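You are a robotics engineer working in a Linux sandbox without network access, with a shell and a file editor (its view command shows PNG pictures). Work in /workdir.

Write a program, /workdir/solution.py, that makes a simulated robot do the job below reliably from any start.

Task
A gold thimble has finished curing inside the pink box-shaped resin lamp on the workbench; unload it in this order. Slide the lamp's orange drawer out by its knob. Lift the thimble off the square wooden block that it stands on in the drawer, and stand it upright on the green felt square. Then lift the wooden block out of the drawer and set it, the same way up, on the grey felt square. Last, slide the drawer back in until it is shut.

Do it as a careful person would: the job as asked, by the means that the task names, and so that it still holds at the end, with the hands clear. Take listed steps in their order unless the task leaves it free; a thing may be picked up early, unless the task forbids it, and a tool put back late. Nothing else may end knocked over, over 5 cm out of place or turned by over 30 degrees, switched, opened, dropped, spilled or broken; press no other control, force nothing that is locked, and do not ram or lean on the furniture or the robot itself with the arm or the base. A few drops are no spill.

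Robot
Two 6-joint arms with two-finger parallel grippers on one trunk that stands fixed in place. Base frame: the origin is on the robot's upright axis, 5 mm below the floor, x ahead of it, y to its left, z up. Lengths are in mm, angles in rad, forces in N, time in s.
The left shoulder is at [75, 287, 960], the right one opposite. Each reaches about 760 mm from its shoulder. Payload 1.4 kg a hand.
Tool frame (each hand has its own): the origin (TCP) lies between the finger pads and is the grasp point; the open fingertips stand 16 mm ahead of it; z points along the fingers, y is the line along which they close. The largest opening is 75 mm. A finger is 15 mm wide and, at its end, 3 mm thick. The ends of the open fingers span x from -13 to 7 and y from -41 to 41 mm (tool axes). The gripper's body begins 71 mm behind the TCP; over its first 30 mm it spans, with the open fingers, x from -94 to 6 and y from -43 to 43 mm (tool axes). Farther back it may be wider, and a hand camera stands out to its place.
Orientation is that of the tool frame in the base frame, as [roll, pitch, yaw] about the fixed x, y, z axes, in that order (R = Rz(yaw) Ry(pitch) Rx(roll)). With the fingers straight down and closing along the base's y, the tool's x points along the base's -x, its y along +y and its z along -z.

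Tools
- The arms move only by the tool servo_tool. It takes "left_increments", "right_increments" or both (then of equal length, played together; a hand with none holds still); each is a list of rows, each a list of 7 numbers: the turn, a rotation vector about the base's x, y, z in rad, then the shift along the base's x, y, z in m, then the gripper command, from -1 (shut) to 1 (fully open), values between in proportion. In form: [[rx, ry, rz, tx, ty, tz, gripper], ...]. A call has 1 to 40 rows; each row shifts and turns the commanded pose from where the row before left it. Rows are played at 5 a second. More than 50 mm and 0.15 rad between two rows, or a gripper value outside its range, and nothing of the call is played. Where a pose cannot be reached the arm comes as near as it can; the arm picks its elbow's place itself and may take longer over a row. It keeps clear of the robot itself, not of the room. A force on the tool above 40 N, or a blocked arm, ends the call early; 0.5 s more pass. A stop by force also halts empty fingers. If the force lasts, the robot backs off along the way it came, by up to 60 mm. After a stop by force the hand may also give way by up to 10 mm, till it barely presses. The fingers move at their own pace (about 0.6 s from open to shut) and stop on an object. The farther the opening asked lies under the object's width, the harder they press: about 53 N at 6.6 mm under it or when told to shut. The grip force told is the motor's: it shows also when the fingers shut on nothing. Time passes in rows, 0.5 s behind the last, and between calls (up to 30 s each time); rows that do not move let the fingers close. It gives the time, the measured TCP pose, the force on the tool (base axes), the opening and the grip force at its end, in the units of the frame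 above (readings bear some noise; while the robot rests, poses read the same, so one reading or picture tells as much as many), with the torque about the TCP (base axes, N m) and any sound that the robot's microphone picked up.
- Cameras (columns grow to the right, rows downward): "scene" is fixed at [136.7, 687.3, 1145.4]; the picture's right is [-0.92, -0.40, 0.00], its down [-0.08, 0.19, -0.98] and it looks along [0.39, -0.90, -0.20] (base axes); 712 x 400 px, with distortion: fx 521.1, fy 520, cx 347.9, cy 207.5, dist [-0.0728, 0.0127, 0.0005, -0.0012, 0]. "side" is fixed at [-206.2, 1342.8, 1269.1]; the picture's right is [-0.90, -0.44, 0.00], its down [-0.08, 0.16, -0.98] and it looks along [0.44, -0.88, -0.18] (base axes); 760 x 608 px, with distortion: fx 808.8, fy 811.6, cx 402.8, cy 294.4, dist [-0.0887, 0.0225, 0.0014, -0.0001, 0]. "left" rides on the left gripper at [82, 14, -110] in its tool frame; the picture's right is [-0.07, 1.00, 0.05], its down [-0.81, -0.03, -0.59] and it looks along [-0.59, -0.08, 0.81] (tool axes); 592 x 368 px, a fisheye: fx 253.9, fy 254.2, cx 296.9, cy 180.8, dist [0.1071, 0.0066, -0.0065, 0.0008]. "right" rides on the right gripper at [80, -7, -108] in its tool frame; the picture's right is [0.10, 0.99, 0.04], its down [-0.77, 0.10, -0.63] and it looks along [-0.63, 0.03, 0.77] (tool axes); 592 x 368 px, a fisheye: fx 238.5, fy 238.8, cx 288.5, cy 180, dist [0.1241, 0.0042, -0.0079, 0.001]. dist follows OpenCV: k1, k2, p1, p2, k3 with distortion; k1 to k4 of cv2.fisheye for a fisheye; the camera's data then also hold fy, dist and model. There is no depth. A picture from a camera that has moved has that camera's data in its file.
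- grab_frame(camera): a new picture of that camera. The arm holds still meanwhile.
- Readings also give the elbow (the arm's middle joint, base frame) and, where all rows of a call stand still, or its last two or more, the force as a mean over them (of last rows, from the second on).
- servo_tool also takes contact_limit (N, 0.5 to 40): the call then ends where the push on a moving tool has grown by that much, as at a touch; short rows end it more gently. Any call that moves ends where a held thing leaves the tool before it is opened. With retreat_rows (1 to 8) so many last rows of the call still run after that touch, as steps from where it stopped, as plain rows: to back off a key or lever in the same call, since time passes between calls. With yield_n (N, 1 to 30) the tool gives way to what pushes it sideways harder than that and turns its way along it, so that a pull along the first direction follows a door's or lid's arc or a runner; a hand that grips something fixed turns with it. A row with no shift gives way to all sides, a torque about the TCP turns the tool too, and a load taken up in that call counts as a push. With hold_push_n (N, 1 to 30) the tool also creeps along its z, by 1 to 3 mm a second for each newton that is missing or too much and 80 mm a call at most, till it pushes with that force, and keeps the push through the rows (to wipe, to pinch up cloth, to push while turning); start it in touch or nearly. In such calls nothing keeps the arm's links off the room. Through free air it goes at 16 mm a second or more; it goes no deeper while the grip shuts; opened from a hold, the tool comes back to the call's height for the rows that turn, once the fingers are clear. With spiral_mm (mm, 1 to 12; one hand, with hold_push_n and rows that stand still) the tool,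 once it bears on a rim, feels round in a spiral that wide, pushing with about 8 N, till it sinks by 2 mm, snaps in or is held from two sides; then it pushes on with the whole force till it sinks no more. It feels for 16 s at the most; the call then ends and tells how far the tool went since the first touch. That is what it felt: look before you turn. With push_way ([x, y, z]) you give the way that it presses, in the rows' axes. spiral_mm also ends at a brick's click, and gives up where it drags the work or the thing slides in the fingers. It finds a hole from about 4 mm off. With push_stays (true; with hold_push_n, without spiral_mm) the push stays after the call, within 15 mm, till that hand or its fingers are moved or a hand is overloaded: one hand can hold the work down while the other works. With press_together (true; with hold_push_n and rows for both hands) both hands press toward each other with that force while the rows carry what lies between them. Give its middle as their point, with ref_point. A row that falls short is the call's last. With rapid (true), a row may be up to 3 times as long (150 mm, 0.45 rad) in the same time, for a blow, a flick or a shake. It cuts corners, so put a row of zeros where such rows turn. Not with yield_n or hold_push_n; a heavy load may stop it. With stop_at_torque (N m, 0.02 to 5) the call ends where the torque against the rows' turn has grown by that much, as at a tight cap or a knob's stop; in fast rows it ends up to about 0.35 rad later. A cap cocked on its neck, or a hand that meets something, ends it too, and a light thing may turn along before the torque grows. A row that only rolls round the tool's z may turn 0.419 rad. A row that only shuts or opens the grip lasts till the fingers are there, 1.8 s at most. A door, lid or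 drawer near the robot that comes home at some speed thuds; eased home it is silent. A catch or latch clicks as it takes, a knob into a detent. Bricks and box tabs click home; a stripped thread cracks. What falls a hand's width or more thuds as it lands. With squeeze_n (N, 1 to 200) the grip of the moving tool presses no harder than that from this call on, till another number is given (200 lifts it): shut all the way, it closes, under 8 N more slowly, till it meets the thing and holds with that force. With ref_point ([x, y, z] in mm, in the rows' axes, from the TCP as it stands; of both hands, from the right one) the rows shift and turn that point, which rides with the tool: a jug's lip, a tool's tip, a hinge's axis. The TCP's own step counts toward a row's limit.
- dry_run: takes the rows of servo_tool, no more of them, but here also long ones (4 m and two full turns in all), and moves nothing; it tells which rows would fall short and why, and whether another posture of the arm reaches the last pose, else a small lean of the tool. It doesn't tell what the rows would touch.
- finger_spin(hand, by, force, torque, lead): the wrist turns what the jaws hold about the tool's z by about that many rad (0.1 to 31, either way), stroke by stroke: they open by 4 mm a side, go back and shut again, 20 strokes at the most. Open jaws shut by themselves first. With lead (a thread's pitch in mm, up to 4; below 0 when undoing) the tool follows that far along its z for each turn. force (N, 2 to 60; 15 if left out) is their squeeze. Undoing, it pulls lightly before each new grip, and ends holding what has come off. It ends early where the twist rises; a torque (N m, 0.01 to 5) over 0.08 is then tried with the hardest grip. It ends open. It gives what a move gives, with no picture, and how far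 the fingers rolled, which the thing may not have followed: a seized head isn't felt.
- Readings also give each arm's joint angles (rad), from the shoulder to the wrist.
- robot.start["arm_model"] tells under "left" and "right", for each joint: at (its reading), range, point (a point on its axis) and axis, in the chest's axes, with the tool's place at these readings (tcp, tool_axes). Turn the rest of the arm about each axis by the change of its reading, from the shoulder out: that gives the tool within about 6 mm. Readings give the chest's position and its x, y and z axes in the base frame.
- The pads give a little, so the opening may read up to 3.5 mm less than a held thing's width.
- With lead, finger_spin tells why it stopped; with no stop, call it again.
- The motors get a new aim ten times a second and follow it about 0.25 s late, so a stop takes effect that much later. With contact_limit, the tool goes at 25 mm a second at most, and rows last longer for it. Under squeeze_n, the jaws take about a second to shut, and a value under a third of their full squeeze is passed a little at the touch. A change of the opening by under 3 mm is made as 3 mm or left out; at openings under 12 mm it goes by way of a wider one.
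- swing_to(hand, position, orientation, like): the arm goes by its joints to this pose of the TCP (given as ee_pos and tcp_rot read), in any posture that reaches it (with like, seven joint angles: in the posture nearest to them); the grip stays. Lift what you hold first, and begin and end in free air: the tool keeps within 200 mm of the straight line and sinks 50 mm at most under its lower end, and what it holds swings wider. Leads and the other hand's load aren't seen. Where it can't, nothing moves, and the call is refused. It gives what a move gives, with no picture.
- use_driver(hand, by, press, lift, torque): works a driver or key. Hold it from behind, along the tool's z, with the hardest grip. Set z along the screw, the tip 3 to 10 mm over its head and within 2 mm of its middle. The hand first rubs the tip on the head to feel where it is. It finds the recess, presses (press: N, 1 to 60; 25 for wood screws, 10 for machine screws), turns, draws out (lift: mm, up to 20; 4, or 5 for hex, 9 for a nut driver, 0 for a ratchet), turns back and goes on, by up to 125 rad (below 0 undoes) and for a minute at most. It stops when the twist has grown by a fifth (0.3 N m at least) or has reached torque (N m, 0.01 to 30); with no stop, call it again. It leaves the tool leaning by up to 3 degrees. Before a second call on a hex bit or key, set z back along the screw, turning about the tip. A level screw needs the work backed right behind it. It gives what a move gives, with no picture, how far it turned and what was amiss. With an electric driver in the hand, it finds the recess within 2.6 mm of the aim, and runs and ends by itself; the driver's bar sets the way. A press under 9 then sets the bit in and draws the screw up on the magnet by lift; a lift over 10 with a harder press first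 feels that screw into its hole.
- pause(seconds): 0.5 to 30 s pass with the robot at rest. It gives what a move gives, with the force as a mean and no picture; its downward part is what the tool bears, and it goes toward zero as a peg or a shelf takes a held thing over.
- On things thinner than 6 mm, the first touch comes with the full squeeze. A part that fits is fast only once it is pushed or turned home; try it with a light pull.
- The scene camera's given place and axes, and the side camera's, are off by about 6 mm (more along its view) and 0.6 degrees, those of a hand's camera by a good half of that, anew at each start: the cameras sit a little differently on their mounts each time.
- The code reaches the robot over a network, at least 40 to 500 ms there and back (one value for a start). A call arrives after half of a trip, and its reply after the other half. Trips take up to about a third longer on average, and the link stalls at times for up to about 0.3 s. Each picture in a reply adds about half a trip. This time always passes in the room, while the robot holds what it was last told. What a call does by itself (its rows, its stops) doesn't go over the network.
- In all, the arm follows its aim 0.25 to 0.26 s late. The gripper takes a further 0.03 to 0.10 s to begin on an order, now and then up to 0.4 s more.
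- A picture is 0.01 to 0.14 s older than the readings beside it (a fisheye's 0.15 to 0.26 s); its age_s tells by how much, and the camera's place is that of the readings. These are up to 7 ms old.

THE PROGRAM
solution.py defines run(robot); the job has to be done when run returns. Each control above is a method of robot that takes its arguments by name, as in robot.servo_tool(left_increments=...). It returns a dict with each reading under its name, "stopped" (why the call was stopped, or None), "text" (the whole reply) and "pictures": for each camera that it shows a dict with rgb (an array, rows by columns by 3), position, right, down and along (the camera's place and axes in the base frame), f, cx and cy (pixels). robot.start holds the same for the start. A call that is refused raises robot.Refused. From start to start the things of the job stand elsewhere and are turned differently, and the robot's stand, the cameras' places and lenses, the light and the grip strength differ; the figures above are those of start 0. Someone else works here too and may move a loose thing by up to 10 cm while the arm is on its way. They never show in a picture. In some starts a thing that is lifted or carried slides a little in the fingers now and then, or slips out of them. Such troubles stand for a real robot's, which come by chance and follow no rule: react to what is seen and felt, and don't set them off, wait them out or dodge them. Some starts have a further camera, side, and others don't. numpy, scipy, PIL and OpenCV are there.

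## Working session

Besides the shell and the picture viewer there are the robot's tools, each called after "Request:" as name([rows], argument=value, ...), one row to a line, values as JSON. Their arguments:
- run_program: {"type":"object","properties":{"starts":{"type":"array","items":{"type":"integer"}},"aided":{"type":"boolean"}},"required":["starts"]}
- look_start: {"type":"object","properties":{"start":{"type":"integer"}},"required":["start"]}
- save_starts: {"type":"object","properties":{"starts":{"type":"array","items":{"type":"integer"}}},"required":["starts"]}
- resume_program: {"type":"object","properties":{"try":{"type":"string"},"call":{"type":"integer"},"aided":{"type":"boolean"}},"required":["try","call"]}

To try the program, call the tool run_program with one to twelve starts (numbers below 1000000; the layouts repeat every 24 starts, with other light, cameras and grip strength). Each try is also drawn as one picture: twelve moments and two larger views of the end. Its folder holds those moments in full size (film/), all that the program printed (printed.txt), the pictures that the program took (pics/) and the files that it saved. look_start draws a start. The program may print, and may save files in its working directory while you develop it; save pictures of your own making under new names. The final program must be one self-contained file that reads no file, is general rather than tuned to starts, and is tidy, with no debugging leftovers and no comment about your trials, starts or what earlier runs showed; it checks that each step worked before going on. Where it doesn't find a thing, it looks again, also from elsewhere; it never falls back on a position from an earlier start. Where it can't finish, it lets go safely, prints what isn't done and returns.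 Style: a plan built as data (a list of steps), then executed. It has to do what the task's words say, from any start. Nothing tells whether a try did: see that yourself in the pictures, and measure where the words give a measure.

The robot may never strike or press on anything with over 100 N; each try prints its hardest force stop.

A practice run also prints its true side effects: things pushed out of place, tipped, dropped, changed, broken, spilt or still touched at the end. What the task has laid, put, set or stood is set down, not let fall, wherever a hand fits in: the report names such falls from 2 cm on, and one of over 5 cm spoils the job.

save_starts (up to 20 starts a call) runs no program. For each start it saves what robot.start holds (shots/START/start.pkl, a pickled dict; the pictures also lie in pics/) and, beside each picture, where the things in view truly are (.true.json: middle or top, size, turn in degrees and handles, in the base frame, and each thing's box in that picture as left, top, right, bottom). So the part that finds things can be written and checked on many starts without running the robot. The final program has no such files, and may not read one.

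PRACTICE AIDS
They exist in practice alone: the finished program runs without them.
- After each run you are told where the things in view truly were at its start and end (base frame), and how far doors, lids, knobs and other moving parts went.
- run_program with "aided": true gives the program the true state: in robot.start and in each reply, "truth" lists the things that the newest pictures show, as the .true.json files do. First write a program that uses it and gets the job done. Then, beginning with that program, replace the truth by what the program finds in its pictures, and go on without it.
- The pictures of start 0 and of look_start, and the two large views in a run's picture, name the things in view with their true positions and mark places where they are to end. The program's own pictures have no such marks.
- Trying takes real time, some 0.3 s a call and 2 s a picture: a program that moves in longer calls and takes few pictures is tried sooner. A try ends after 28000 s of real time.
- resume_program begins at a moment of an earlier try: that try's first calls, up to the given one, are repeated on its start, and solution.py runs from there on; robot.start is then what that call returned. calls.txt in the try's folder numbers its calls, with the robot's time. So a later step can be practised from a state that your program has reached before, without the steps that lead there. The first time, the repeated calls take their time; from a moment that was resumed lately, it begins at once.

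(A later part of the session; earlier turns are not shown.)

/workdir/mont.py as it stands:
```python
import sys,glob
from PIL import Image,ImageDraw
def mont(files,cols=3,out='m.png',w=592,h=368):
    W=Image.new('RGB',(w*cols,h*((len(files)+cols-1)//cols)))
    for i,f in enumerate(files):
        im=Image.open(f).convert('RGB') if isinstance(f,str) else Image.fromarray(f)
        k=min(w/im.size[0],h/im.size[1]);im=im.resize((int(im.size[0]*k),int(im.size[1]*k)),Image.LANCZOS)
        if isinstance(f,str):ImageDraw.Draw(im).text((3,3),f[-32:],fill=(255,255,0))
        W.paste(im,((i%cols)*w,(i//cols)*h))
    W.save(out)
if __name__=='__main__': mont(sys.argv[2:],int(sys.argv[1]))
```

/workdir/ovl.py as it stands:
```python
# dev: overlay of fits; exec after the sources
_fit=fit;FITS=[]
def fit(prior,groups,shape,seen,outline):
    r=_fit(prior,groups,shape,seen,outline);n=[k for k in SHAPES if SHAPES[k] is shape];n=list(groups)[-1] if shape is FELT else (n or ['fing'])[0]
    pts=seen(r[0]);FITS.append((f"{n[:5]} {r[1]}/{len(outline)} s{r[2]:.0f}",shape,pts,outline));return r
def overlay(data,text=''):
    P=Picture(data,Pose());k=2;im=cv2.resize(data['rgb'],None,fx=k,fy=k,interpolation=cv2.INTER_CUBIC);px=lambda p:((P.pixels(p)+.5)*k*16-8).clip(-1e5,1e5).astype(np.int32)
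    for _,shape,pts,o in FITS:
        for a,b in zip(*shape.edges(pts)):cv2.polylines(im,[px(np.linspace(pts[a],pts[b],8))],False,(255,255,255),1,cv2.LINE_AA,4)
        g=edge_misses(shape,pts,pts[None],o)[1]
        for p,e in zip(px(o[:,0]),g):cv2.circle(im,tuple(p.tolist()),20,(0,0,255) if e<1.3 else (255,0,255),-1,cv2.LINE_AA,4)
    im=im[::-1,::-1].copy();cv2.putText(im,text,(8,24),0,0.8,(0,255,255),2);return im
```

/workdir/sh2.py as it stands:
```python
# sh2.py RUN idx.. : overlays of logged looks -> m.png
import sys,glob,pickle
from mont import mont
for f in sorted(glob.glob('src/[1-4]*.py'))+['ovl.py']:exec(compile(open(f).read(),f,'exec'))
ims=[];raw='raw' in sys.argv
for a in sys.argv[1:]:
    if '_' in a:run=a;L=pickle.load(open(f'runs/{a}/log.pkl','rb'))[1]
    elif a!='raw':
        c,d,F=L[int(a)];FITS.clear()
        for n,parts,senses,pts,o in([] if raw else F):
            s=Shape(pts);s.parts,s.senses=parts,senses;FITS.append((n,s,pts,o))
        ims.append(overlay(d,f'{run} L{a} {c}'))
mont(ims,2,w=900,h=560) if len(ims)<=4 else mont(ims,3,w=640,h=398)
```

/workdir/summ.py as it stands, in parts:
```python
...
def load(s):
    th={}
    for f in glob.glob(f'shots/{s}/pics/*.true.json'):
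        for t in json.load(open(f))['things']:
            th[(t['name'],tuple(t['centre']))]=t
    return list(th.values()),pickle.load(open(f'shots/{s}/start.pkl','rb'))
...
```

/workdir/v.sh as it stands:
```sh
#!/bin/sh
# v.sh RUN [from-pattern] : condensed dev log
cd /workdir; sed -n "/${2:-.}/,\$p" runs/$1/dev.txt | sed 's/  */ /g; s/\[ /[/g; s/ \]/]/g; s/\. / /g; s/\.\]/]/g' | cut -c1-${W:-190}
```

Request:
run_program(starts=[0,5,14,17,20,22,23,26])

```text
start 0: the program ran to its end; ended at 158 s after 106 calls; force stops 0; side effects: none; picture: runs/014_start0/film.png
truly, at the start (base frame, mm): resin lamp tray middle [729.0, 17.0, 884.0], slid to 0.0 (shut 0.0, open 105.0); thimble middle [735.0, 17.0, 913.0], turned -92.0 degrees; felt patch middle [470.0, -148.0, 868.0], turned 136.0 degrees; printing block middle [735.0, 17.0, 890.0], turned -92.0 degrees; felt patch middle [552.0, 174.0, 868.0], turned -103.0 degrees; resin pendant middle [443.0, 44.0, 869.0], turned -127.0 degrees; resin pendant middle [445.0, -23.0, 869.0], turned -45.0 degrees; felt flower middle [465.0, 241.0, 868.0], turned -93.0 degrees; tape cassette middle [523.0, -343.0, 873.0], turned -36.0 degrees; chipboard tag middle [443.0, -412.0, 867.0], turned -92.0 degrees; wooden tag middle [472.0, 395.0, 868.0], turned -134.0 degrees
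truly, at the end (base frame, mm): resin lamp tray middle [729.0, 18.0, 884.0], slid to 0.0 (shut 0.0, open 105.0); thimble middle [474.0, -147.0, 882.0], turned -101.0 degrees; felt patch middle [470.0, -148.0, 868.0], turned 136.0 degrees; printing block middle [556.0, 174.0, 883.0], turned -105.0 degrees; felt patch middle [552.0, 174.0, 868.0], turned -103.0 degrees; felt flower middle [465.0, 241.0, 868.0], turned -93.0 degrees; tape cassette middle [523.0, -343.0, 873.0], turned -36.0 degrees; wooden tag middle [472.0, 395.0, 868.0], turned -134.0 degrees; chipboard tag middle [443.0, -412.0, 867.0], turned -92.0 degrees; resin pendant middle [443.0, 44.0, 869.0], turned -127.0 degrees; resin pendant middle [445.0, -23.0, 869.0], turned -45.0 degrees; rubber stamp middle [591.0, -376.0, 900.0], turned -115.0 degrees; glue gun dock power switch middle [670.0, 209.0, 890.0], turned to -10.0 degrees (shut -10.0, open 10.0); label printer print key middle [687.0, -237.0, 917.0], slid to -0.0 (shut 0.0, open 3.0); label printer text key middle [689.0, -167.0, 917.0], slid to -0.0 (shut 0.0, open 3.0); glue gun trigger middle [721.0, 238.0, 965.0], slid to -0.0 (shut 0.0, open 9.0)
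truly, parts that move: resin lamp tray slides from 0 (shut) to 105 (open) mm: 0 at the start, 0 to 100.7 on the way, 0 at the end; glue gun dock power switch turns from -10 (shut) to 10 (open) degrees: -10 at the start, -10 to -10 on the way, -10 at the end; glue gun trigger slides from 0 (shut) to 9 (open) mm: -0 at the start, -0 to -0 on the way, -0 at the end; label printer print key slides from 0 (shut) to 3 (open) mm: -0 at the start, -0 to -0 on the way, -0 at the end; label printer text key slides from 0 (shut) to 3 (open) mm: -0 at the start, -0 to -0 on the way, -0 at the end; resin lamp start key slides from 0 (shut) to 3 (open) mm: -0 at the start, -0 to -0 on the way, -0 at the end

start 5: the program ran to its end; ended at 152 s after 106 calls; force stops 0; side effects: none; picture: runs/014_start5/film.png
truly, at the start (base frame, mm): resin lamp tray middle [728.0, 92.0, 873.0], slid to 0.0 (shut 0.0, open 105.0); felt patch middle [485.0, -178.0, 857.0], turned 113.0 degrees; printing block middle [733.0, 92.0, 879.0], turned -83.0 degrees; felt patch middle [466.0, 180.0, 857.0], turned -18.0 degrees; resin pendant middle [440.0, 86.0, 858.0], turned -65.0 degrees; felt flower middle [444.0, 279.0, 857.0], turned -80.0 degrees; resin pendant middle [464.0, 25.0, 858.0], turned -98.0 degrees; wooden tag middle [402.0, 387.0, 857.0], turned -29.0 degrees; tape cassette middle [563.0, -256.0, 862.0], turned -30.0 degrees; glue gun dock power switch middle [642.0, 273.0, 879.0], turned to -10.0 degrees (shut -10.0, open 10.0); chipboard tag middle [487.0, -355.0, 856.0], turned -84.0 degrees; glue gun trigger middle [689.0, 309.0, 954.0], slid to -0.0 (shut 0.0, open 9.0); glue gun dock middle [684.0, 308.0, 874.0], turned -83.0 degrees
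truly, at the end (base frame, mm): resin lamp tray middle [728.0, 92.0, 873.0], slid to 0.0 (shut 0.0, open 105.0); thimble middle [487.0, -179.0, 871.0], turned -110.0 degrees; felt patch middle [485.0, -178.0, 857.0], turned 113.0 degrees; printing block middle [461.0, 184.0, 872.0], turned -105.0 degrees; felt patch middle [466.0, 180.0, 857.0], turned -18.0 degrees; felt flower middle [444.0, 279.0, 857.0], turned -80.0 degrees; wooden tag middle [402.0, 387.0, 857.0], turned -29.0 degrees; chipboard tag middle [487.0, -355.0, 856.0], turned -84.0 degrees; tape cassette middle [563.0, -256.0, 862.0], turned -30.0 degrees; resin pendant middle [440.0, 86.0, 858.0], turned -65.0 degrees; resin pendant middle [464.0, 25.0, 858.0], turned -98.0 degrees; rubber stamp middle [629.0, -330.0, 889.0], turned -90.0 degrees; glue gun dock power switch middle [642.0, 273.0, 879.0], turned to -10.0 degrees (shut -10.0, open 10.0); glue gun trigger middle [689.0, 309.0, 954.0], slid to -0.0 (shut 0.0, open 9.0); glue gun middle [713.0, 311.0, 943.0], turned -83.0 degrees; glue gun dock middle [684.0, 308.0, 874.0], turned -83.0 degrees
truly, parts that move: resin lamp tray slides from 0 (shut) to 105 (open) mm: 0 at the start, 0 to 98 on the way, 0 at the end; glue gun dock power switch turns from -10 (shut) to 10 (open) degrees: -10 at the start, -10 to -10 on the way, -10 at the end; glue gun trigger slides from 0 (shut) to 9 (open) mm: -0 at the start, -0 to -0 on the way, -0 at the end; resin lamp start key slides from 0 (shut) to 3 (open) mm: -0 at the start, -0 to -0 on the way, -0 at the end; label printer print key slides from 0 (shut) to 3 (open) mm: -0 at the start, -0 to -0 on the way, -0 at the end; label printer text key slides from 0 (shut) to 3 (open) mm: -0 at the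 start, -0 to -0 on the way, -0 at the end; label printer lid turns from 0 (shut) to 100 (open) degrees: -0 at the start, -0 to -0 on the way, -0 at the end; stamps drawer slides from 0 (shut) to 328 (open) mm: 0 at the start, 0 to 0 on the way, 0 at the end

start 14: the program ran to its end; ended at 185 s after 106 calls; force stops 0; side effects: none; picture: runs/014_start14/film.png
truly, at the start (base frame, mm): resin lamp tray middle [739.0, -8.0, 889.0], slid to 0.0 (shut 0.0, open 105.0); thimble middle [745.0, -7.0, 918.0], turned -88.0 degrees; felt patch middle [471.0, -156.0, 873.0], turned -6.0 degrees; printing block middle [745.0, -7.0, 895.0], turned -88.0 degrees; felt patch middle [540.0, 220.0, 873.0], turned -69.0 degrees; felt flower middle [460.0, 197.0, 872.0], turned -86.0 degrees; resin pendant middle [466.0, -63.0, 873.0], turned -120.0 degrees; resin pendant middle [456.0, 0.0, 873.0], turned -147.0 degrees; wooden tag middle [476.0, 323.0, 872.0], turned -42.0 degrees; tape cassette middle [550.0, -316.0, 878.0], turned -87.0 degrees; chipboard tag middle [477.0, -440.0, 871.0], turned -94.0 degrees; glue gun dock power switch middle [668.0, 180.0, 894.0], turned to -10.0 degrees (shut -10.0, open 10.0)
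truly, at the end (base frame, mm): resin lamp tray middle [740.0, -8.0, 889.0], slid to 0.0 (shut 0.0, open 105.0); thimble middle [473.0, -157.0, 887.0], turned -94.0 degrees; felt patch middle [471.0, -156.0, 873.0], turned -6.0 degrees; printing block middle [543.0, 220.0, 887.0], turned -96.0 degrees; felt patch middle [540.0, 220.0, 873.0], turned -69.0 degrees; felt flower middle [460.0, 197.0, 872.0], turned -86.0 degrees; wooden tag middle [476.0, 323.0, 872.0], turned -42.0 degrees; tape cassette middle [550.0, -316.0, 878.0], turned -87.0 degrees; resin pendant middle [466.0, -63.0, 873.0], turned -120.0 degrees; chipboard tag middle [477.0, -440.0, 871.0], turned -94.0 degrees; resin pendant middle [456.0, 0.0, 873.0], turned -147.0 degrees; rubber stamp middle [571.0, -434.0, 905.0], turned -141.0 degrees; glue gun dock power switch middle [668.0, 180.0, 894.0], turned to -10.0 degrees (shut -10.0, open 10.0); glue gun trigger middle [717.0, 212.0, 969.0], slid to -0.0 (shut 0.0, open 9.0); label printer print key middle [714.0, -264.0, 921.0], slid to -0.0 (shut 0.0, open 3.0); label printer text key middle [712.0, -194.0, 921.0], slid to -0.0 (shut 0.0, open 3.0)
truly, parts that move: resin lamp tray slides from 0 (shut) to 105 (open) mm: 0 at the start, 0 to 99.6 on the way, 0 at the end; glue gun dock power switch turns from -10 (shut) to 10 (open) degrees: -10 at the start, -10 to -10 on the way, -10 at the end; glue gun trigger slides from 0 (shut) to 9 (open) mm: -0 at the start, -0 to -0 on the way, -0 at the end; embosser crank turns from 0 (shut) to 1080 (open) degrees: 0 at the start, 0 to 0 on the way, 0 at the end; label printer text key slides from 0 (shut) to 3 (open) mm: -0 at the start, -0 to -0 on the way, -0 at the end; label printer print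 key slides from 0 (shut) to 3 (open) mm: -0 at the start, -0 to -0 on the way, -0 at the end; resin lamp start key slides from 0 (shut) to 3 (open) mm: -0 at the start, -0 to -0 on the way, -0 at the end

start 17: the program ran to its end; ended at 70 s after 45 calls; force stops 0; side effects: print block was dragged, not carried; thimble was dragged, not carried; picture: runs/014_start17/film.png
truly, at the start (base frame, mm): resin lamp tray middle [680.0, -50.0, 874.0], slid to 0.0 (shut 0.0, open 105.0); thimble middle [686.0, -51.0, 904.0], turned -95.0 degrees; felt patch middle [492.0, -56.0, 858.0], turned -86.0 degrees; printing block middle [686.0, -51.0, 880.0], turned -95.0 degrees; felt patch middle [483.0, 98.0, 858.0], turned -48.0 degrees; resin pendant middle [405.0, -63.0, 859.0], turned -95.0 degrees; resin pendant middle [399.0, 3.0, 859.0], turned -126.0 degrees; felt flower middle [432.0, 199.0, 858.0], turned -93.0 degrees; tape cassette middle [428.0, -341.0, 863.0], turned -88.0 degrees; chipboard tag middle [402.0, -415.0, 857.0], turned -92.0 degrees; wooden tag middle [467.0, 322.0, 858.0], turned -37.0 degrees; label printer text key middle [630.0, -232.0, 907.0], slid to -0.0 (shut 0.0, open 3.0); rubber stamp middle [541.0, -405.0, 890.0], turned -153.0 degrees; label printer print key middle [624.0, -302.0, 907.0], slid to -0.0 (shut 0.0, open 3.0); resin lamp start key middle [671.0, -100.0, 947.0], slid to -0.0 (shut 0.0, open 3.0); glue gun dock power switch middle [631.0, 144.0, 880.0], turned to -10.0 degrees (shut -10.0, open 10.0)
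truly, at the end (base frame, mm): resin lamp tray middle [573.0, -40.0, 874.0], slid to 105.0 (shut 0.0, open 105.0); thimble middle [585.0, -34.0, 904.0], turned -100.0 degrees; felt patch middle [492.0, -56.0, 858.0], turned -86.0 degrees; printing block middle [583.0, -42.0, 880.0], turned -95.0 degrees; felt patch middle [483.0, 98.0, 858.0], turned -48.0 degrees; felt flower middle [432.0, 199.0, 858.0], turned -93.0 degrees; tape cassette middle [428.0, -341.0, 863.0], turned -88.0 degrees; wooden tag middle [467.0, 322.0, 858.0], turned -37.0 degrees; resin pendant middle [405.0, -63.0, 859.0], turned -95.0 degrees; chipboard tag middle [402.0, -415.0, 857.0], turned -92.0 degrees; rubber stamp middle [541.0, -405.0, 890.0], turned -153.0 degrees; resin pendant middle [399.0, 3.0, 859.0], turned -126.0 degrees; label printer text key middle [630.0, -232.0, 907.0], slid to -0.0 (shut 0.0, open 3.0); label printer print key middle [624.0, -302.0, 907.0], slid to -0.0 (shut 0.0, open 3.0); glue gun dock power switch middle [631.0, 144.0, 880.0], turned to -10.0 degrees (shut -10.0, open 10.0); glue gun trigger middle [684.0, 170.0, 955.0], slid to -0.0 (shut 0.0, open 9.0)
truly, parts that move: resin lamp tray slides from 0 (shut) to 105 (open) mm: 0 at the start, 0 to 105 on the way, 105 at the end; label printer text key slides from 0 (shut) to 3 (open) mm: -0 at the start, -0 to -0 on the way, -0 at the end; label printer print key slides from 0 (shut) to 3 (open) mm: -0 at the start, -0 to -0 on the way, -0 at the end; resin lamp start key slides from 0 (shut) to 3 (open) mm: -0 at the start, -0 to -0 on the way, -0 at the end; glue gun dock power switch turns from -10 (shut) to 10 (open) degrees: -10 at the start, -10 to -10 on the way, -10 at the end; glue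 gun trigger slides from 0 (shut) to 9 (open) mm: -0 at the start, -0 to -0 on the way, -0 at the end

start 20: the program ran to its end; ended at 166 s after 106 calls; force stops 0; side effects: none; picture: runs/014_start20/film.png
truly, at the start (base frame, mm): resin lamp tray middle [670.0, -39.0, 879.0], slid to 0.0 (shut 0.0, open 105.0); thimble middle [676.0, -38.0, 909.0], turned -89.0 degrees; felt patch middle [396.0, -224.0, 863.0], turned 43.0 degrees; printing block middle [676.0, -38.0, 885.0], turned -89.0 degrees; felt patch middle [407.0, 85.0, 863.0], turned -89.0 degrees; resin pendant middle [387.0, -81.0, 863.0], turned -89.0 degrees; felt flower middle [381.0, 182.0, 862.0], turned -86.0 degrees; wooden tag middle [384.0, 238.0, 862.0], turned -67.0 degrees; resin pendant middle [408.0, -16.0, 863.0], turned -120.0 degrees; tape cassette middle [485.0, -400.0, 868.0], turned -93.0 degrees; label printer text key middle [638.0, -224.0, 911.0], slid to -0.0 (shut 0.0, open 3.0); glue gun dock power switch middle [603.0, 151.0, 884.0], turned to -10.0 degrees (shut -10.0, open 10.0); chipboard tag middle [434.0, -493.0, 861.0], turned -95.0 degrees; label printer print key middle [639.0, -294.0, 911.0], slid to -0.0 (shut 0.0, open 3.0); resin lamp start key middle [666.0, -89.0, 951.0], slid to -0.0 (shut 0.0, open 3.0); glue gun trigger middle [653.0, 181.0, 959.0], slid to -0.0 (shut 0.0, open 9.0)
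truly, at the end (base frame, mm): resin lamp tray middle [671.0, -40.0, 879.0], slid to 0.0 (shut 0.0, open 105.0); thimble middle [397.0, -223.0, 877.0], turned -113.0 degrees; felt patch middle [396.0, -224.0, 863.0], turned 43.0 degrees; printing block middle [410.0, 87.0, 877.0], turned -42.0 degrees; felt patch middle [407.0, 85.0, 863.0], turned -89.0 degrees; wooden tag middle [384.0, 238.0, 862.0], turned -67.0 degrees; felt flower middle [381.0, 182.0, 862.0], turned -86.0 degrees; resin pendant middle [387.0, -81.0, 863.0], turned -89.0 degrees; tape cassette middle [485.0, -400.0, 868.0], turned -93.0 degrees; glue gun dock power switch middle [603.0, 151.0, 884.0], turned to -10.0 degrees (shut -10.0, open 10.0); glue gun trigger middle [653.0, 181.0, 959.0], slid to -0.0 (shut 0.0, open 9.0); label printer text key middle [638.0, -224.0, 911.0], slid to -0.0 (shut 0.0, open 3.0); resin pendant middle [408.0, -16.0, 863.0], turned -120.0 degrees; label printer print key middle [639.0, -294.0, 911.0], slid to -0.0 (shut 0.0, open 3.0); glue gun middle [678.0, 182.0, 949.0], turned -89.0 degrees; chipboard tag middle [434.0, -493.0, 861.0], turned -95.0 degrees
truly, parts that move: resin lamp tray slides from 0 (shut) to 105 (open) mm: 0 at the start, 0 to 102.1 on the way, 0 at the end; label printer text key slides from 0 (shut) to 3 (open) mm: -0 at the start, -0 to -0 on the way, -0 at the end; glue gun dock power switch turns from -10 (shut) to 10 (open) degrees: -10 at the start, -10 to -10 on the way, -10 at the end; label printer print key slides from 0 (shut) to 3 (open) mm: -0 at the start, -0 to -0 on the way, -0 at the end; resin lamp start key slides from 0 (shut) to 3 (open) mm: -0 at the start, -0 to -0 on the way, -0 at the end; glue gun trigger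 slides from 0 (shut) to 9 (open) mm: -0 at the start, -0 to -0 on the way, -0 at the end; embosser crank turns from 0 (shut) to 1080 (open) degrees: 0 at the start, 0 to 0 on the way, 0 at the end

start 22: the program ran to its end; ended at 67 s after 45 calls; force stops 0; side effects: print block was dragged, not carried; thimble was dragged, not carried; picture: runs/014_start22/film.png
truly, at the start (base frame, mm): resin lamp tray middle [728.0, 61.0, 878.0], slid to 0.0 (shut 0.0, open 105.0); felt patch middle [546.0, -152.0, 862.0], turned 11.0 degrees; printing block middle [734.0, 61.0, 884.0], turned -86.0 degrees; felt patch middle [487.0, 158.0, 862.0], turned -77.0 degrees; resin pendant middle [443.0, 58.0, 863.0], turned -65.0 degrees; resin pendant middle [465.0, -8.0, 863.0], turned -57.0 degrees; felt flower middle [431.0, 264.0, 862.0], turned -87.0 degrees; wooden tag middle [433.0, 394.0, 862.0], turned -62.0 degrees; chipboard tag middle [493.0, -359.0, 861.0], turned -107.0 degrees; tape cassette middle [558.0, -297.0, 867.0], turned -139.0 degrees; glue gun dock power switch middle [649.0, 245.0, 884.0], turned to -10.0 degrees (shut -10.0, open 10.0)
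truly, at the end (base frame, mm): resin lamp tray middle [625.0, 54.0, 878.0], slid to 102.5 (shut 0.0, open 105.0); thimble middle [632.0, 66.0, 908.0], turned -98.0 degrees; felt patch middle [546.0, -152.0, 862.0], turned 11.0 degrees; printing block middle [632.0, 55.0, 884.0], turned -86.0 degrees; felt patch middle [487.0, 158.0, 862.0], turned -77.0 degrees; felt flower middle [431.0, 264.0, 862.0], turned -87.0 degrees; wooden tag middle [433.0, 394.0, 862.0], turned -62.0 degrees; chipboard tag middle [493.0, -359.0, 861.0], turned -107.0 degrees; tape cassette middle [558.0, -297.0, 867.0], turned -139.0 degrees; resin pendant middle [443.0, 58.0, 863.0], turned -65.0 degrees; resin pendant middle [465.0, -8.0, 863.0], turned -57.0 degrees; glue gun dock power switch middle [649.0, 245.0, 884.0], turned to -10.0 degrees (shut -10.0, open 10.0); glue gun trigger middle [697.0, 279.0, 959.0], slid to -0.0 (shut 0.0, open 9.0); rubber stamp middle [617.0, -398.0, 894.0], turned -103.0 degrees; glue gun middle [722.0, 281.0, 948.0], turned -86.0 degrees; glue gun dock middle [692.0, 279.0, 879.0], turned -86.0 degrees
truly, parts that move: resin lamp tray slides from 0 (shut) to 105 (open) mm: 0 at the start, 0 to 102.5 on the way, 102.5 at the end; glue gun dock power switch turns from -10 (shut) to 10 (open) degrees: -10 at the start, -10 to -10 on the way, -10 at the end; glue gun trigger slides from 0 (shut) to 9 (open) mm: -0 at the start, -0 to -0 on the way, -0 at the end; resin lamp start key slides from 0 (shut) to 3 (open) mm: -0 at the start, -0 to -0 on the way, -0 at the end; embosser crank turns from 0 (shut) to 1080 (open) degrees: 0 at the start, 0 to 0 on the way, 0 at the end; label printer print key slides from 0 (shut) to 3 (open) mm: -0 at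 the start, -0 to -0 on the way, -0 at the end; label printer text key slides from 0 (shut) to 3 (open) mm: -0 at the start, -0 to -0 on the way, -0 at the end

start 23: the program ran to its end; ended at 178 s after 106 calls; force stops 0; side effects: none; picture: runs/014_start23/film.png
truly, at the start (base frame, mm): resin lamp tray middle [701.0, 26.0, 887.0], slid to 0.0 (shut 0.0, open 105.0); thimble middle [706.0, 26.0, 916.0], turned -89.0 degrees; felt patch middle [478.0, -209.0, 871.0], turned -169.0 degrees; printing block middle [706.0, 26.0, 893.0], turned -89.0 degrees; felt patch middle [485.0, 131.0, 871.0], turned 75.0 degrees; felt flower middle [431.0, 234.0, 871.0], turned -91.0 degrees; resin pendant middle [435.0, -32.0, 872.0], turned -76.0 degrees; resin pendant middle [439.0, 33.0, 872.0], turned -59.0 degrees; wooden tag middle [437.0, 305.0, 871.0], turned -35.0 degrees; chipboard tag middle [446.0, -373.0, 870.0], turned -100.0 degrees; tape cassette middle [571.0, -295.0, 876.0], turned -94.0 degrees; glue gun dock power switch middle [632.0, 214.0, 893.0], turned to -10.0 degrees (shut -10.0, open 10.0); label printer text key middle [670.0, -160.0, 920.0], slid to -0.0 (shut 0.0, open 3.0); label printer print key middle [672.0, -230.0, 920.0], slid to -0.0 (shut 0.0, open 3.0); glue gun trigger middle [682.0, 245.0, 968.0], slid to -0.0 (shut 0.0, open 9.0); glue gun dock middle [677.0, 245.0, 888.0], turned -89.0 degrees
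truly, at the end (base frame, mm): resin lamp tray middle [701.0, 26.0, 887.0], slid to 0.0 (shut 0.0, open 105.0); thimble middle [480.0, -211.0, 884.0], turned -107.0 degrees; felt patch middle [478.0, -209.0, 871.0], turned -169.0 degrees; printing block middle [486.0, 130.0, 886.0], turned -112.0 degrees; felt patch middle [485.0, 131.0, 871.0], turned 75.0 degrees; felt flower middle [431.0, 234.0, 871.0], turned -91.0 degrees; wooden tag middle [437.0, 305.0, 871.0], turned -35.0 degrees; chipboard tag middle [446.0, -373.0, 870.0], turned -100.0 degrees; tape cassette middle [571.0, -295.0, 876.0], turned -94.0 degrees; resin pendant middle [439.0, 33.0, 872.0], turned -59.0 degrees; resin pendant middle [435.0, -32.0, 872.0], turned -76.0 degrees; glue gun dock power switch middle [632.0, 214.0, 893.0], turned to -10.0 degrees (shut -10.0, open 10.0); glue gun trigger middle [682.0, 245.0, 968.0], slid to -0.0 (shut 0.0, open 9.0); label printer print key middle [672.0, -230.0, 920.0], slid to -0.0 (shut 0.0, open 3.0); label printer text key middle [670.0, -160.0, 920.0], slid to -0.0 (shut 0.0, open 3.0); rubber stamp middle [579.0, -462.0, 903.0], turned -110.0 degrees
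truly, parts that move: resin lamp tray slides from 0 (shut) to 105 (open) mm: 0 at the start, 0 to 99.5 on the way, 0 at the end; glue gun dock power switch turns from -10 (shut) to 10 (open) degrees: -10 at the start, -10 to -10 on the way, -10 at the end; label printer text key slides from 0 (shut) to 3 (open) mm: -0 at the start, -0 to -0 on the way, -0 at the end; label printer print key slides from 0 (shut) to 3 (open) mm: -0 at the start, -0 to -0 on the way, -0 at the end; glue gun trigger slides from 0 (shut) to 9 (open) mm: -0 at the start, -0 to -0 on the way, -0 at the end; resin lamp start key slides from 0 (shut) to 3 (open) mm: -0 at the start, -0 to -0 on the way, -0 at the end

start 26: the program ran to its end; ended at 79 s after 45 calls; force stops 0; side effects: print block was dragged, not carried; thimble was dragged, not carried; picture: runs/014_start26/film.png
truly, at the start (base frame, mm): resin lamp tray middle [669.0, -110.0, 876.0], slid to 0.0 (shut 0.0, open 105.0); thimble middle [674.0, -111.0, 904.0], turned -95.0 degrees; felt patch middle [383.0, -257.0, 859.0], turned 39.0 degrees; printing block middle [674.0, -111.0, 882.0], turned -95.0 degrees; felt patch middle [520.0, 7.0, 859.0], turned 144.0 degrees; resin pendant middle [395.0, -140.0, 860.0], turned -41.0 degrees; felt flower middle [421.0, 135.0, 859.0], turned -96.0 degrees; resin pendant middle [392.0, -57.0, 860.0], turned -66.0 degrees; wooden tag middle [462.0, 216.0, 859.0], turned -62.0 degrees; tape cassette middle [460.0, -375.0, 865.0], turned -143.0 degrees; chipboard tag middle [353.0, -472.0, 858.0], turned -93.0 degrees; glue gun dock power switch middle [621.0, 85.0, 881.0], turned to -10.0 degrees (shut -10.0, open 10.0); label printer text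 key middle [619.0, -292.0, 908.0], slid to -0.0 (shut 0.0, open 3.0); resin lamp start key middle [660.0, -160.0, 948.0], slid to -0.0 (shut 0.0, open 3.0); label printer print key middle [613.0, -361.0, 908.0], slid to -0.0 (shut 0.0, open 3.0); glue gun trigger middle [673.0, 110.0, 956.0], slid to -0.0 (shut 0.0, open 9.0)
truly, at the end (base frame, mm): resin lamp tray middle [568.0, -102.0, 876.0], slid to 100.7 (shut 0.0, open 105.0); thimble middle [561.0, -111.0, 904.0], turned -143.0 degrees; felt patch middle [383.0, -257.0, 859.0], turned 39.0 degrees; printing block middle [574.0, -102.0, 882.0], turned -95.0 degrees; felt patch middle [520.0, 7.0, 859.0], turned 144.0 degrees; wooden tag middle [462.0, 216.0, 859.0], turned -62.0 degrees; felt flower middle [421.0, 135.0, 859.0], turned -96.0 degrees; resin pendant middle [395.0, -140.0, 860.0], turned -41.0 degrees; tape cassette middle [460.0, -375.0, 865.0], turned -143.0 degrees; resin pendant middle [392.0, -57.0, 860.0], turned -66.0 degrees; chipboard tag middle [353.0, -472.0, 858.0], turned -93.0 degrees; label printer text key middle [619.0, -292.0, 908.0], slid to -0.0 (shut 0.0, open 3.0); label printer print key middle [613.0, -361.0, 908.0], slid to -0.0 (shut 0.0, open 3.0); glue gun dock power switch middle [621.0, 85.0, 881.0], turned to -10.0 degrees (shut -10.0, open 10.0); glue gun trigger middle [673.0, 110.0, 956.0], slid to -0.0 (shut 0.0, open 9.0); leather patch middle [445.0, 491.0, 859.0], turned -95.0 degrees
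truly, parts that move: resin lamp tray slides from 0 (shut) to 105 (open) mm: 0 at the start, 0 to 100.7 on the way, 100.7 at the end; glue gun dock power switch turns from -10 (shut) to 10 (open) degrees: -10 at the start, -10 to -10 on the way, -10 at the end; label printer text key slides from 0 (shut) to 3 (open) mm: -0 at the start, -0 to -0 on the way, -0 at the end; resin lamp start key slides from 0 (shut) to 3 (open) mm: -0 at the start, -0 to -0 on the way, -0 at the end; label printer print key slides from 0 (shut) to 3 (open) mm: -0 at the start, -0 to -0 on the way, -0 at the end; glue gun trigger slides from 0 (shut) to 9 (open) mm: -0 at the start, -0 to -0 on the way, -0 at the end; embosser crank turns from 0 (shut) to 1080 (open) degrees: 0 at the start, 0 to 0 on the way, 0 at the end
```

```bash
cd /workdir && for r in 17 22 26; do W=190 ./v.sh 014_start$r 'stand the thi' | grep -v 'go . t.* 10[45][0-9]\]'; done; python sh2.py 014_start17 11 12 13 014_start22 11 12 14 014_start26 11 12 13
```

```text
stand the thimble on the green felt
 go r t56 [539 -55 994] pitch 37 yaw 25 err [-17.5 4.5 -6.7] [-0.1 0.3 0.2] F [-9.2 -5.1 -4.5] w 40.0
 L11 r | fing 128/238 s0, drawe 142/195 s2, green 41/51 s2, grey 119/119 s2, lamp 13/19 s1, thimb 32/32 s1, block 27/31 s10 | jump block 2.8 drawe 6.2 green 5.1 grey 5.5 lamp 2.2 thimb 4.2 |
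 go r t58 [570 -43 956] pitch 37 yaw 23 err [-18.8 5.2 -8] [0.2 0.6 0.4] F [-8.9 -4.5 -2.6] w 40.0
 L12 r | fing 99/242 s0, drawe 200/255 s5, green 46/58 s4, grey 124/124 s1, lamp 32/34 s4, thimb 39/48 s1, block 36/38 s2 | jump block 3.5 drawe 2.8 green 4.0 grey 3.3 lamp 4.2 thimb 3.4 | s
 go r t60 [576 -40 924] pitch 36 yaw 23 err [-19.2 4.1 -9.4] [0.1 0.6 0.1] F [-8 -3.1 -1] w 40.0
 go r t62 [581 -41 919] pitch 36 yaw 23 err [-17.5 4.5 -6.4] [0.3 0 -0] F [-7 -3.9 -1.2] w 40.0
 grip r (0,) 0.0 0.0 moved [1.2 0.6 0.4]
TROUBLE the thimble is not between the fingers
 L13 r | fing 142/213 s1, drawe 77/81 s2, green 45/47 s5, grey 52/52 s3, thimb 7/15 s0, block 1/12 s0 | jump drawe 3.2 green 2.7 grey 2.4 | slide 99.3 lamp [609.7 -35.6 -4.6]
 L14 l | fing 139/220 s1, drawe 52/62 s5, green 42/45 s1, grey 81/81 s3, lamp 7/14 s0, block 6/18 s1 | jump drawe 7.0 green 4.8 grey 2.3 | slide 99.9 lamp [608.5 -36.5 -4.6]
stand the thimble on the green felt
 go r t53 [587 35 998] pitch 55 yaw 31 err [-16.3 1.5 -6.6] [0 0 0.2] F [2.5 2.4 1.2] w 40.0
 L11 r | fing 152/186 s2, drawe 180/194 s4, grey 67/67 s1, lamp 31/33 s2, thimb 22/22 s0, block 3/12 s0 | jump drawe 5.0 grey 3.8 lamp 3.8 thimb 3.7 | slide 99.7 lamp [659.6 54.3 4.5]
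 go r t54 [616 52 958] pitch 55 yaw 31 err [-17.6 0.6 -9.2] [0.1 0.1 0] F [-9.4 -5.9 -1.9] w 40.0
 L12 r | fing 159/222 s0, drawe 281/299 s4, grey 51/52 s0, lamp 40/40 s0 | jump drawe 3.8 grey 3.1 lamp 4.5 | slide 100.3 lamp [660.7 52.9 4.5]
 go r t56 [622 54 928] pitch 55 yaw 31 err [-15.1 2.1 -3.3] [0.4 -0.6 0.1] F [-6.4 -4.3 -1.5] w 40.0
 go r t58 [627 54 923] pitch 55 yaw 31 err [-14.9 2.9 -2.3] [0.9 -0.9 -0.2] F [-10.6 -6.8 -0.5] w 40.0
 grip r (0,) 0.0 30.6 moved [-0.5 -1.2 -2.6]
TROUBLE the thimble is not between the fingers
 go r t66 [381 -239 1060] pitch 31 yaw 31 err [-15.5 0.6 -7.7] [0.1 0.2 -0.2] F [4.7 2.2 3.3] w 74.8
 L13 r | fing 153/225 s1, drawe 47/57 s4, green 76/76 s4, grey 48/50 s0 | jump drawe 14.1 green 10.6 grey 13.8 | slide 100.4 lamp [660.7 53.6 4.4]
 L14 l | fing 158/215 s1, drawe 82/91 s1, green 24/27 s0, grey 81/81 s2, lamp 6/12 s0, thimb 5/12 s6, block 13/18 s0 | jump block 2.9 drawe 2.9 green 2.4 grey 2.2 | slide 100.8 lamp [660.1 5
stand the thimble on the green felt
 go r t63 [534 -119 985] pitch 28 yaw 21 err [-1.6 -0.2 -1.5] [-0.2 0.3 -0.1] F [-11.9 -4.6 -4.9] w 39.4
 L11 r | fing 131/245 s0, drawe 122/203 s2, grey 100/102 s2, lamp 25/25 s3, thimb 37/37 s1, block 25/35 s5 | jump block 1.7 drawe 2.7 grey 2.1 lamp 0.5 thimb 1.0 | slide 97.7 lamp [606 -92.2
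 go r t65 [564 -109 947] pitch 27 yaw 21 err [-1.8 -0.5 -0.7] [0.1 0.3 -0.2] F [-11 -3.5 -3.2] w 39.4
 L12 r | fing 107/259 s0, drawe 151/291 s3, grey 114/130 s2, lamp 36/40 s5, thimb 47/47 s1, block 30/43 s1 | jump block 2.9 drawe 2.7 grey 3.8 lamp 3.3 thimb 3.1 | slide 98.5 lamp [611.4 -88
 go r t68 [573 -108 918] pitch 27 yaw 22 err [-0.2 -0.9 -0.2] [0.3 0.1 -0.2] F [-6.8 -1.4 -0.6] w 39.4
 go r t69 [576 -108 912] pitch 27 yaw 22 err [0.9 0.7 2.1] [0 -0.5 0.2] F [-2.1 -0.9 0.5] w 39.4
 grip r (0,) 0.0 40.1 moved [0.9 0.5 -5.2]
TROUBLE the thimble is not between the fingers
 L13 r | fing 130/213 s1, drawe 92/95 s0, green 80/80 s1, grey 49/49 s1, thimb 6/12 s0, block 15/19 s0 | jump block 2.2 drawe 1.8 green 3.0 grey 1.7 | slide 98.5 lamp [610.7 -88.3 -3.1]
 go l t78 [387 225 1061] pitch 35 yaw -34 err [-0.8 0.1 -0.3] [-0.2 -0 0.2] F [4.3 0.2 2.6] w 74.5
 L14 l | fing 117/208 s0, drawe 49/55 s1, green 35/41 s2, grey 50/142 s1, grey 12/142 s0 | jump drawe 3.3 green 2.8 | slide 98.6 lamp [610.5 -88.3 -2.9]
```

View /workdir/m.png

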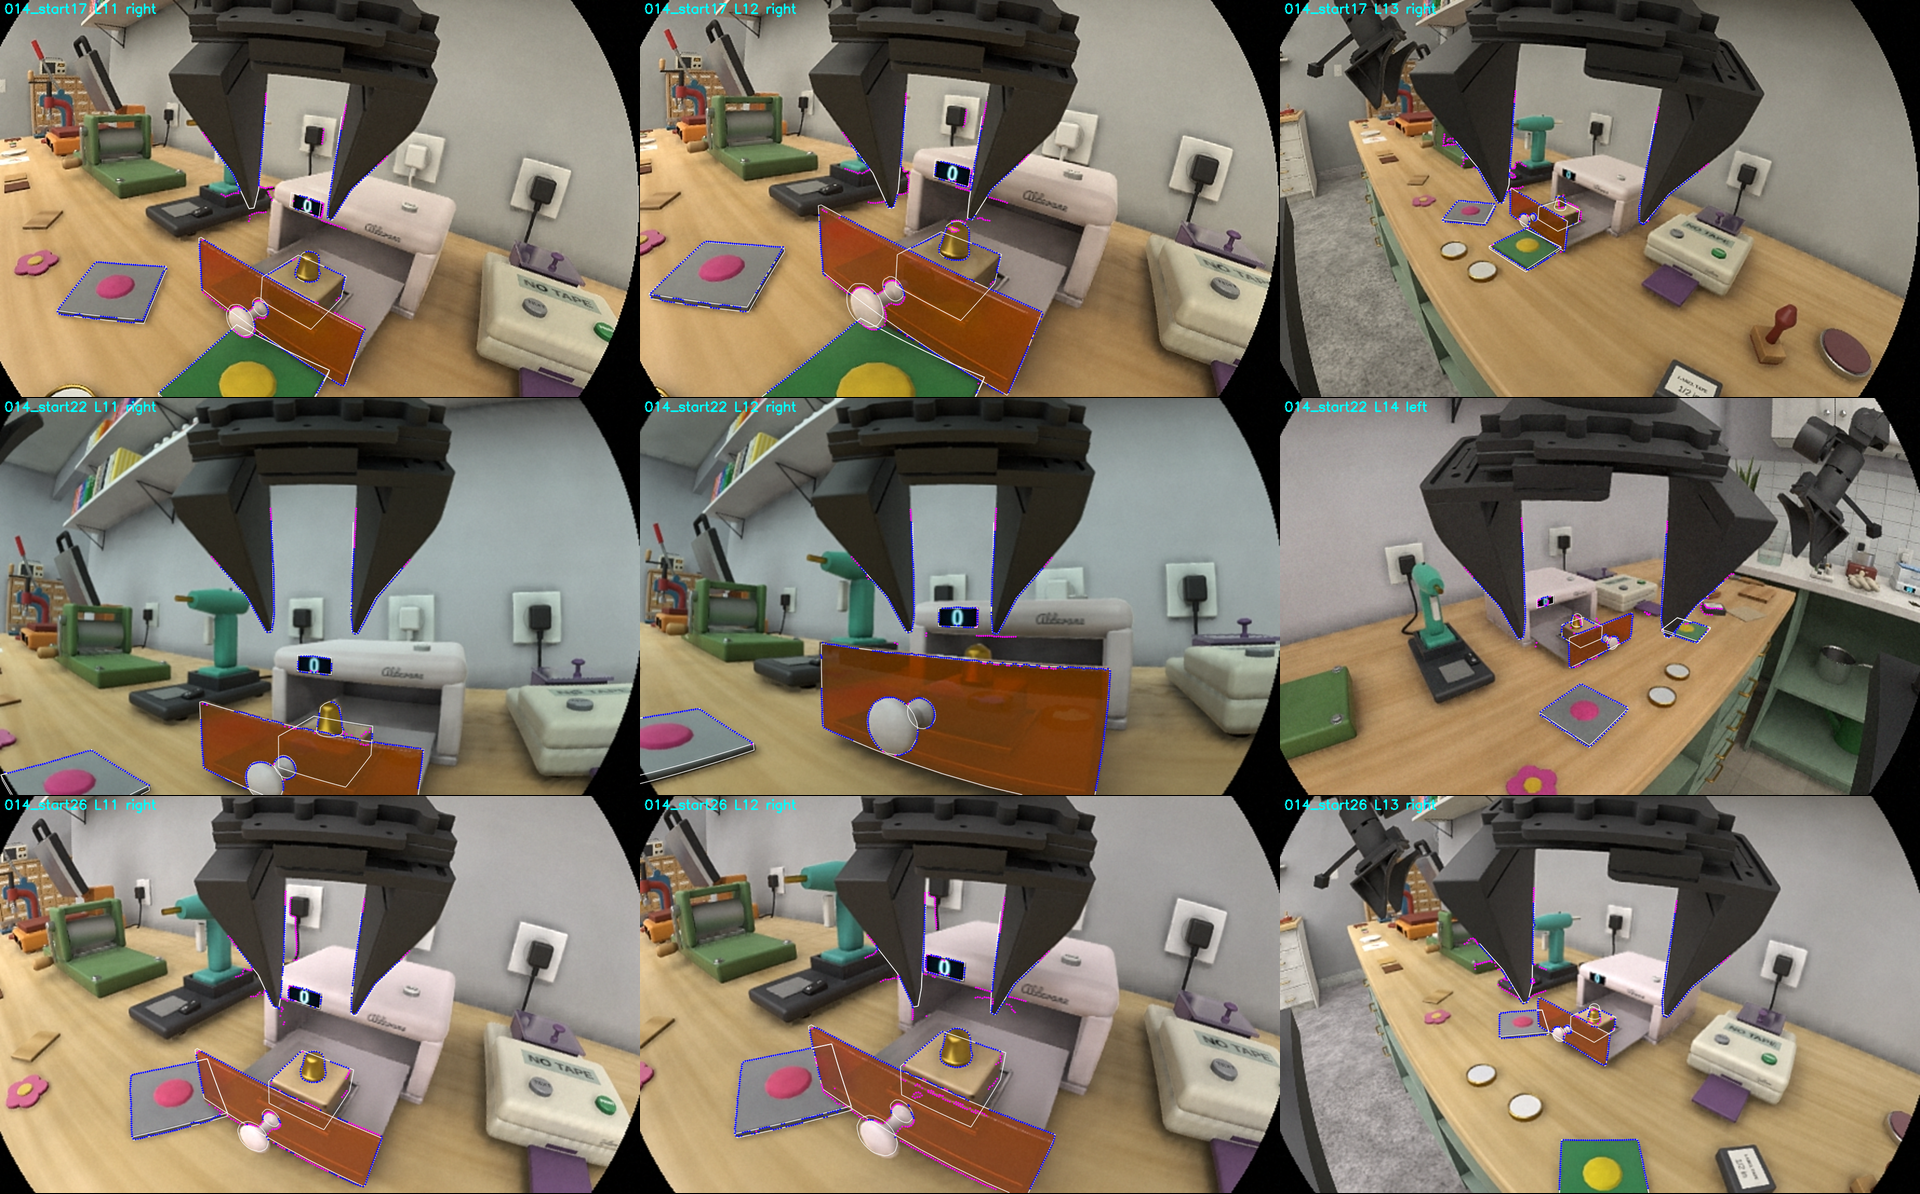

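```bash
cd /workdir && for r in 17 22; do W=150 ./v.sh 014_start$r ' L7 ' | head -7; done; python - <<'E'
import pickle
for s in(17,22,0):
    C=pickle.load(open(f'runs/014_start{s}/log.pkl','rb'))[0]
    for i in range(25,29):
        if C[i][0]=='servo':o=C[i][2];print(s,i,o['right_ee_pos'],o['right_ft_force'],[l for l in o['text'].split('\n') if not l.startswith(('left_','right_','chest','time'))])
E
grep -h 'grip r (40' runs/01[234]*/dev.txt | awk 'NR%2==1' | sed 's/.*moved//' | tr -d '\n'; W=200 ./v.sh 014_start26 | grep ' L' | cut -d'|' -f1,2,4
```

```text
 L7 r | drawe 142/162 s0, green 246/286 s2, lamp 24/29 s0 | jump drawe 1.0 green 1.2 lamp 1.0 | slide 49.2 lamp [607 -42.9 -4.6]
 L8 r | drawe 151/172 s0, green 190/194 s6, grey 56/56 s0, lamp 5/15 s0 | jump drawe 0.9 green 2.3 grey 3.0 | slide 87.7 lamp [607.3 -42.4 -4.7]
 L9 r | drawe 150/167 s0, green 145/155 s1, grey 60/61 s0, lamp 5/15 s0 | jump drawe 0.5 green 0.7 grey 0.5 | slide 100.1 lamp [606.9 -42.5 -4.8]
 !! None {'right hand out of reach, approached as far as the arm can': "row 1 (row 1: the arm can't take that pose from this posture; short by 0.0 mm 
 grip r (40,) 40.0 0.1 moved [1.4 -1.6 -0.2]
 go r t41 [485 -50 924] pitch 59 yaw 21 err [-16.5 3.1 -7.1] [0.1 -0.1 0.1] F [6.2 3.2 -1.6] w 40.0
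 go r t44 [375 -239 1060] pitch 31 yaw 32 err [-18.7 4.3 -8.3] [-0.2 0.5 -0] F [-2 1 -4.2] w 74.9
 L7 r | drawe 136/165 s0, lamp 29/32 s0 | jump drawe 0.5 lamp 0.9 | slide 50.9 lamp [656.4 49.5 4.4]
 L8 r | drawe 145/154 s0, green 42/48 s1, lamp 10/21 s0 | jump drawe 0.5 green 2.7 | slide 89.3 lamp [656.6 50.9 4.6]
 L9 r | drawe 147/166 s0, green 50/57 s1, lamp 6/18 s0 | jump drawe 0.7 green 1.2 | slide 100.7 lamp [657.3 51.2 4.6]
 !! None {'right hand out of reach, approached as far as the arm can': "row 1 (row 1: the arm can't take that pose from this posture; short by 0.0 mm 
 grip r (40,) 40.3 0.1 moved [1.3 -1 -0.1]
 go r t37 [536 32 927] pitch 59 yaw 31 err [-16 0.5 -9.4] [0 0.2 0.2] F [7.6 5.5 -1.5] w 40.3
 go r t41 [379 -237 1062] pitch 31 yaw 32 err [-16.9 0.7 -11] [-0.1 0.3 -0.3] F [0.3 1.6 -1.6] w 75.0
17 25 [505.1, -31.8, 900.2] [7.5, 2.0, -0.4] ["right joints allow a turn about the tool's z of: [1.047, -2.967]"]
17 27 [506.5, -33.4, 900.0] [0.4, 0.7, 0.2] ["right hand out of reach, approached as far as the arm can: row 1 (row 1: the arm can't take that pose from this posture; short by 0.0 mm and 0.052 rad)", "right joints allow a turn about the tool's z of: [1.047, -2.967]"]
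17 28 [468.1, -46.6, 917.0] [6.2, 3.2, -1.6] ["right joints allow a turn about the tool's z of: [1.047, -2.967]"]
22 25 [553.3, 53.5, 902.2] [6.3, 1.2, -0.2] ["right joints allow a turn about the tool's z of: [1.222, -2.793]"]
22 27 [554.6, 52.5, 902.1] [-0.5, -0.1, -0.6] ["right hand out of reach, approached as far as the arm can: row 1 (row 1: the arm can't take that pose from this posture; short by 0.0 mm and 0.052 rad)", "right joints allow a turn about the tool's z of: [1.222, -2.793]"]
22 28 [520.4, 32.9, 917.1] [7.6, 5.5, -1.5] ["right joints allow a turn about the tool's z of: [1.222, -2.793]"]
0 25 [554.7, 19.5, 900.5] [10.2, 5.0, 0.8] ["right joints allow a turn about the tool's z of: [1.222, -2.793]"]
0 27 [544.8, 18.7, 891.2] [3.8, 2.0, -0.3] ["right joints allow a turn about the tool's z of: [1.222, -2.793]"]
0 28 [523.1, 2.5, 914.4] [3.8, 2.8, -0.8] ["right joints allow a turn about the tool's z of: [1.222, -2.793]"]
 [ -8.6  -1.  -10.8] [-7.3  2.9 -6.5] [-7.2  4.7 -6. ] [-12.8   3.8 -12.2] [ 0.7 -1.  -0.4] [ 0.6 -0.8 -0.5] [0.2 0.3 0.9] [0.5 0.  0.2] [-1.3  0.4 -0.5] [1.9 1.  0. ] [-2.7 -0.8 -2.6] [-5.3 -2.9 -8.7] [-8.   2.7 -7.3] [-9.9 -0.8 -9.3] [ 1.1 -1.4 -0.3] [ 1.4 -1.6 -0.2] [4.  1.5 2.5] [-5.9 -3.7 -8.8] [-2.6 -0.9 -2.7] [ 1.8  1.4 -1.8] L0 l | fing 122/185 s1, green 24/41 s0, grey 54/55 s4 | slide 0.0 lamp [0 0 0]
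 L1 r | fing 135/228 s2, drawe 64/74 s0, green 60/60 s1, grey 65/65 s1, lamp 7/12 s0 | slide -0.0 lamp [592.8 -99.9 -4.2]
 L2 l | drawe 153/181 s6, lamp 32/36 s0 | slide -0.4 lamp [586.4 -102.7 -4.3]
 L3 l | drawe 219/255 s14, lamp 54/64 s1 | slide -0.5 lamp [595.3 -102.1 -3.5]
 L4 r | fing 101/211 s0, drawe 150/161 s2, grey 42/42 s1, lamp 27/34 s0 | slide -0.7 lamp [599 -100 -3.5]
 L5 r | fing 105/220 s0, drawe 197/240 s1, grey 48/48 s0, lamp 36/43 s0 | slide -0.7 lamp [601.8 -97.5 -3.3]
 L6 r | drawe 131/157 s0, grey 60/63 s1, lamp 40/48 s0 | slide 15.1 lamp [602.6 -97.2 -3.2]
 L7 r | drawe 157/185 s0, grey 76/76 s0, lamp 23/26 s0 | slide 55.8 lamp [603.7 -97.6 -3.2]
 L8 r | drawe 147/171 s0, grey 77/82 s0, lamp 14/18 s0 | slide 90.1 lamp [602.2 -97.6 -3.3]
 L9 r | drawe 144/168 s0, grey 62/69 s0, lamp 11/14 s0 | slide 100.8 lamp [601.8 -97.7 -3.3]
 L10 l | fing 125/214 s1, drawe 54/60 s1, green 35/41 s2, grey 52/181 s0, grey 4/181 s0, lamp 10/13 s0 | slide 100.5 lamp [602.8 -97 -3.6]
 L11 r | fing 131/245 s0, drawe 122/203 s2, grey 100/102 s2, lamp 25/25 s3, thimb 37/37 s1, block 25/35 s5 | slide 97.7 lamp [606 -92.2 -3.4]
 L12 r | fing 107/259 s0, drawe 151/291 s3, grey 114/130 s2, lamp 36/40 s5, thimb 47/47 s1, block 30/43 s1 | slide 98.5 lamp [611.4 -88.1 -3.2]
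 L13 r | fing 130/213 s1, drawe 92/95 s0, green 80/80 s1, grey 49/49 s1, thimb 6/12 s0, block 15/19 s0 | slide 98.5 lamp [610.7 -88.3 -3.1]
 L14 l | fing 117/208 s0, drawe 49/55 s1, green 35/41 s2, grey 50/142 s1, grey 12/142 s0 | slide 98.6 lamp [610.5 -88.3 -2.9]
```

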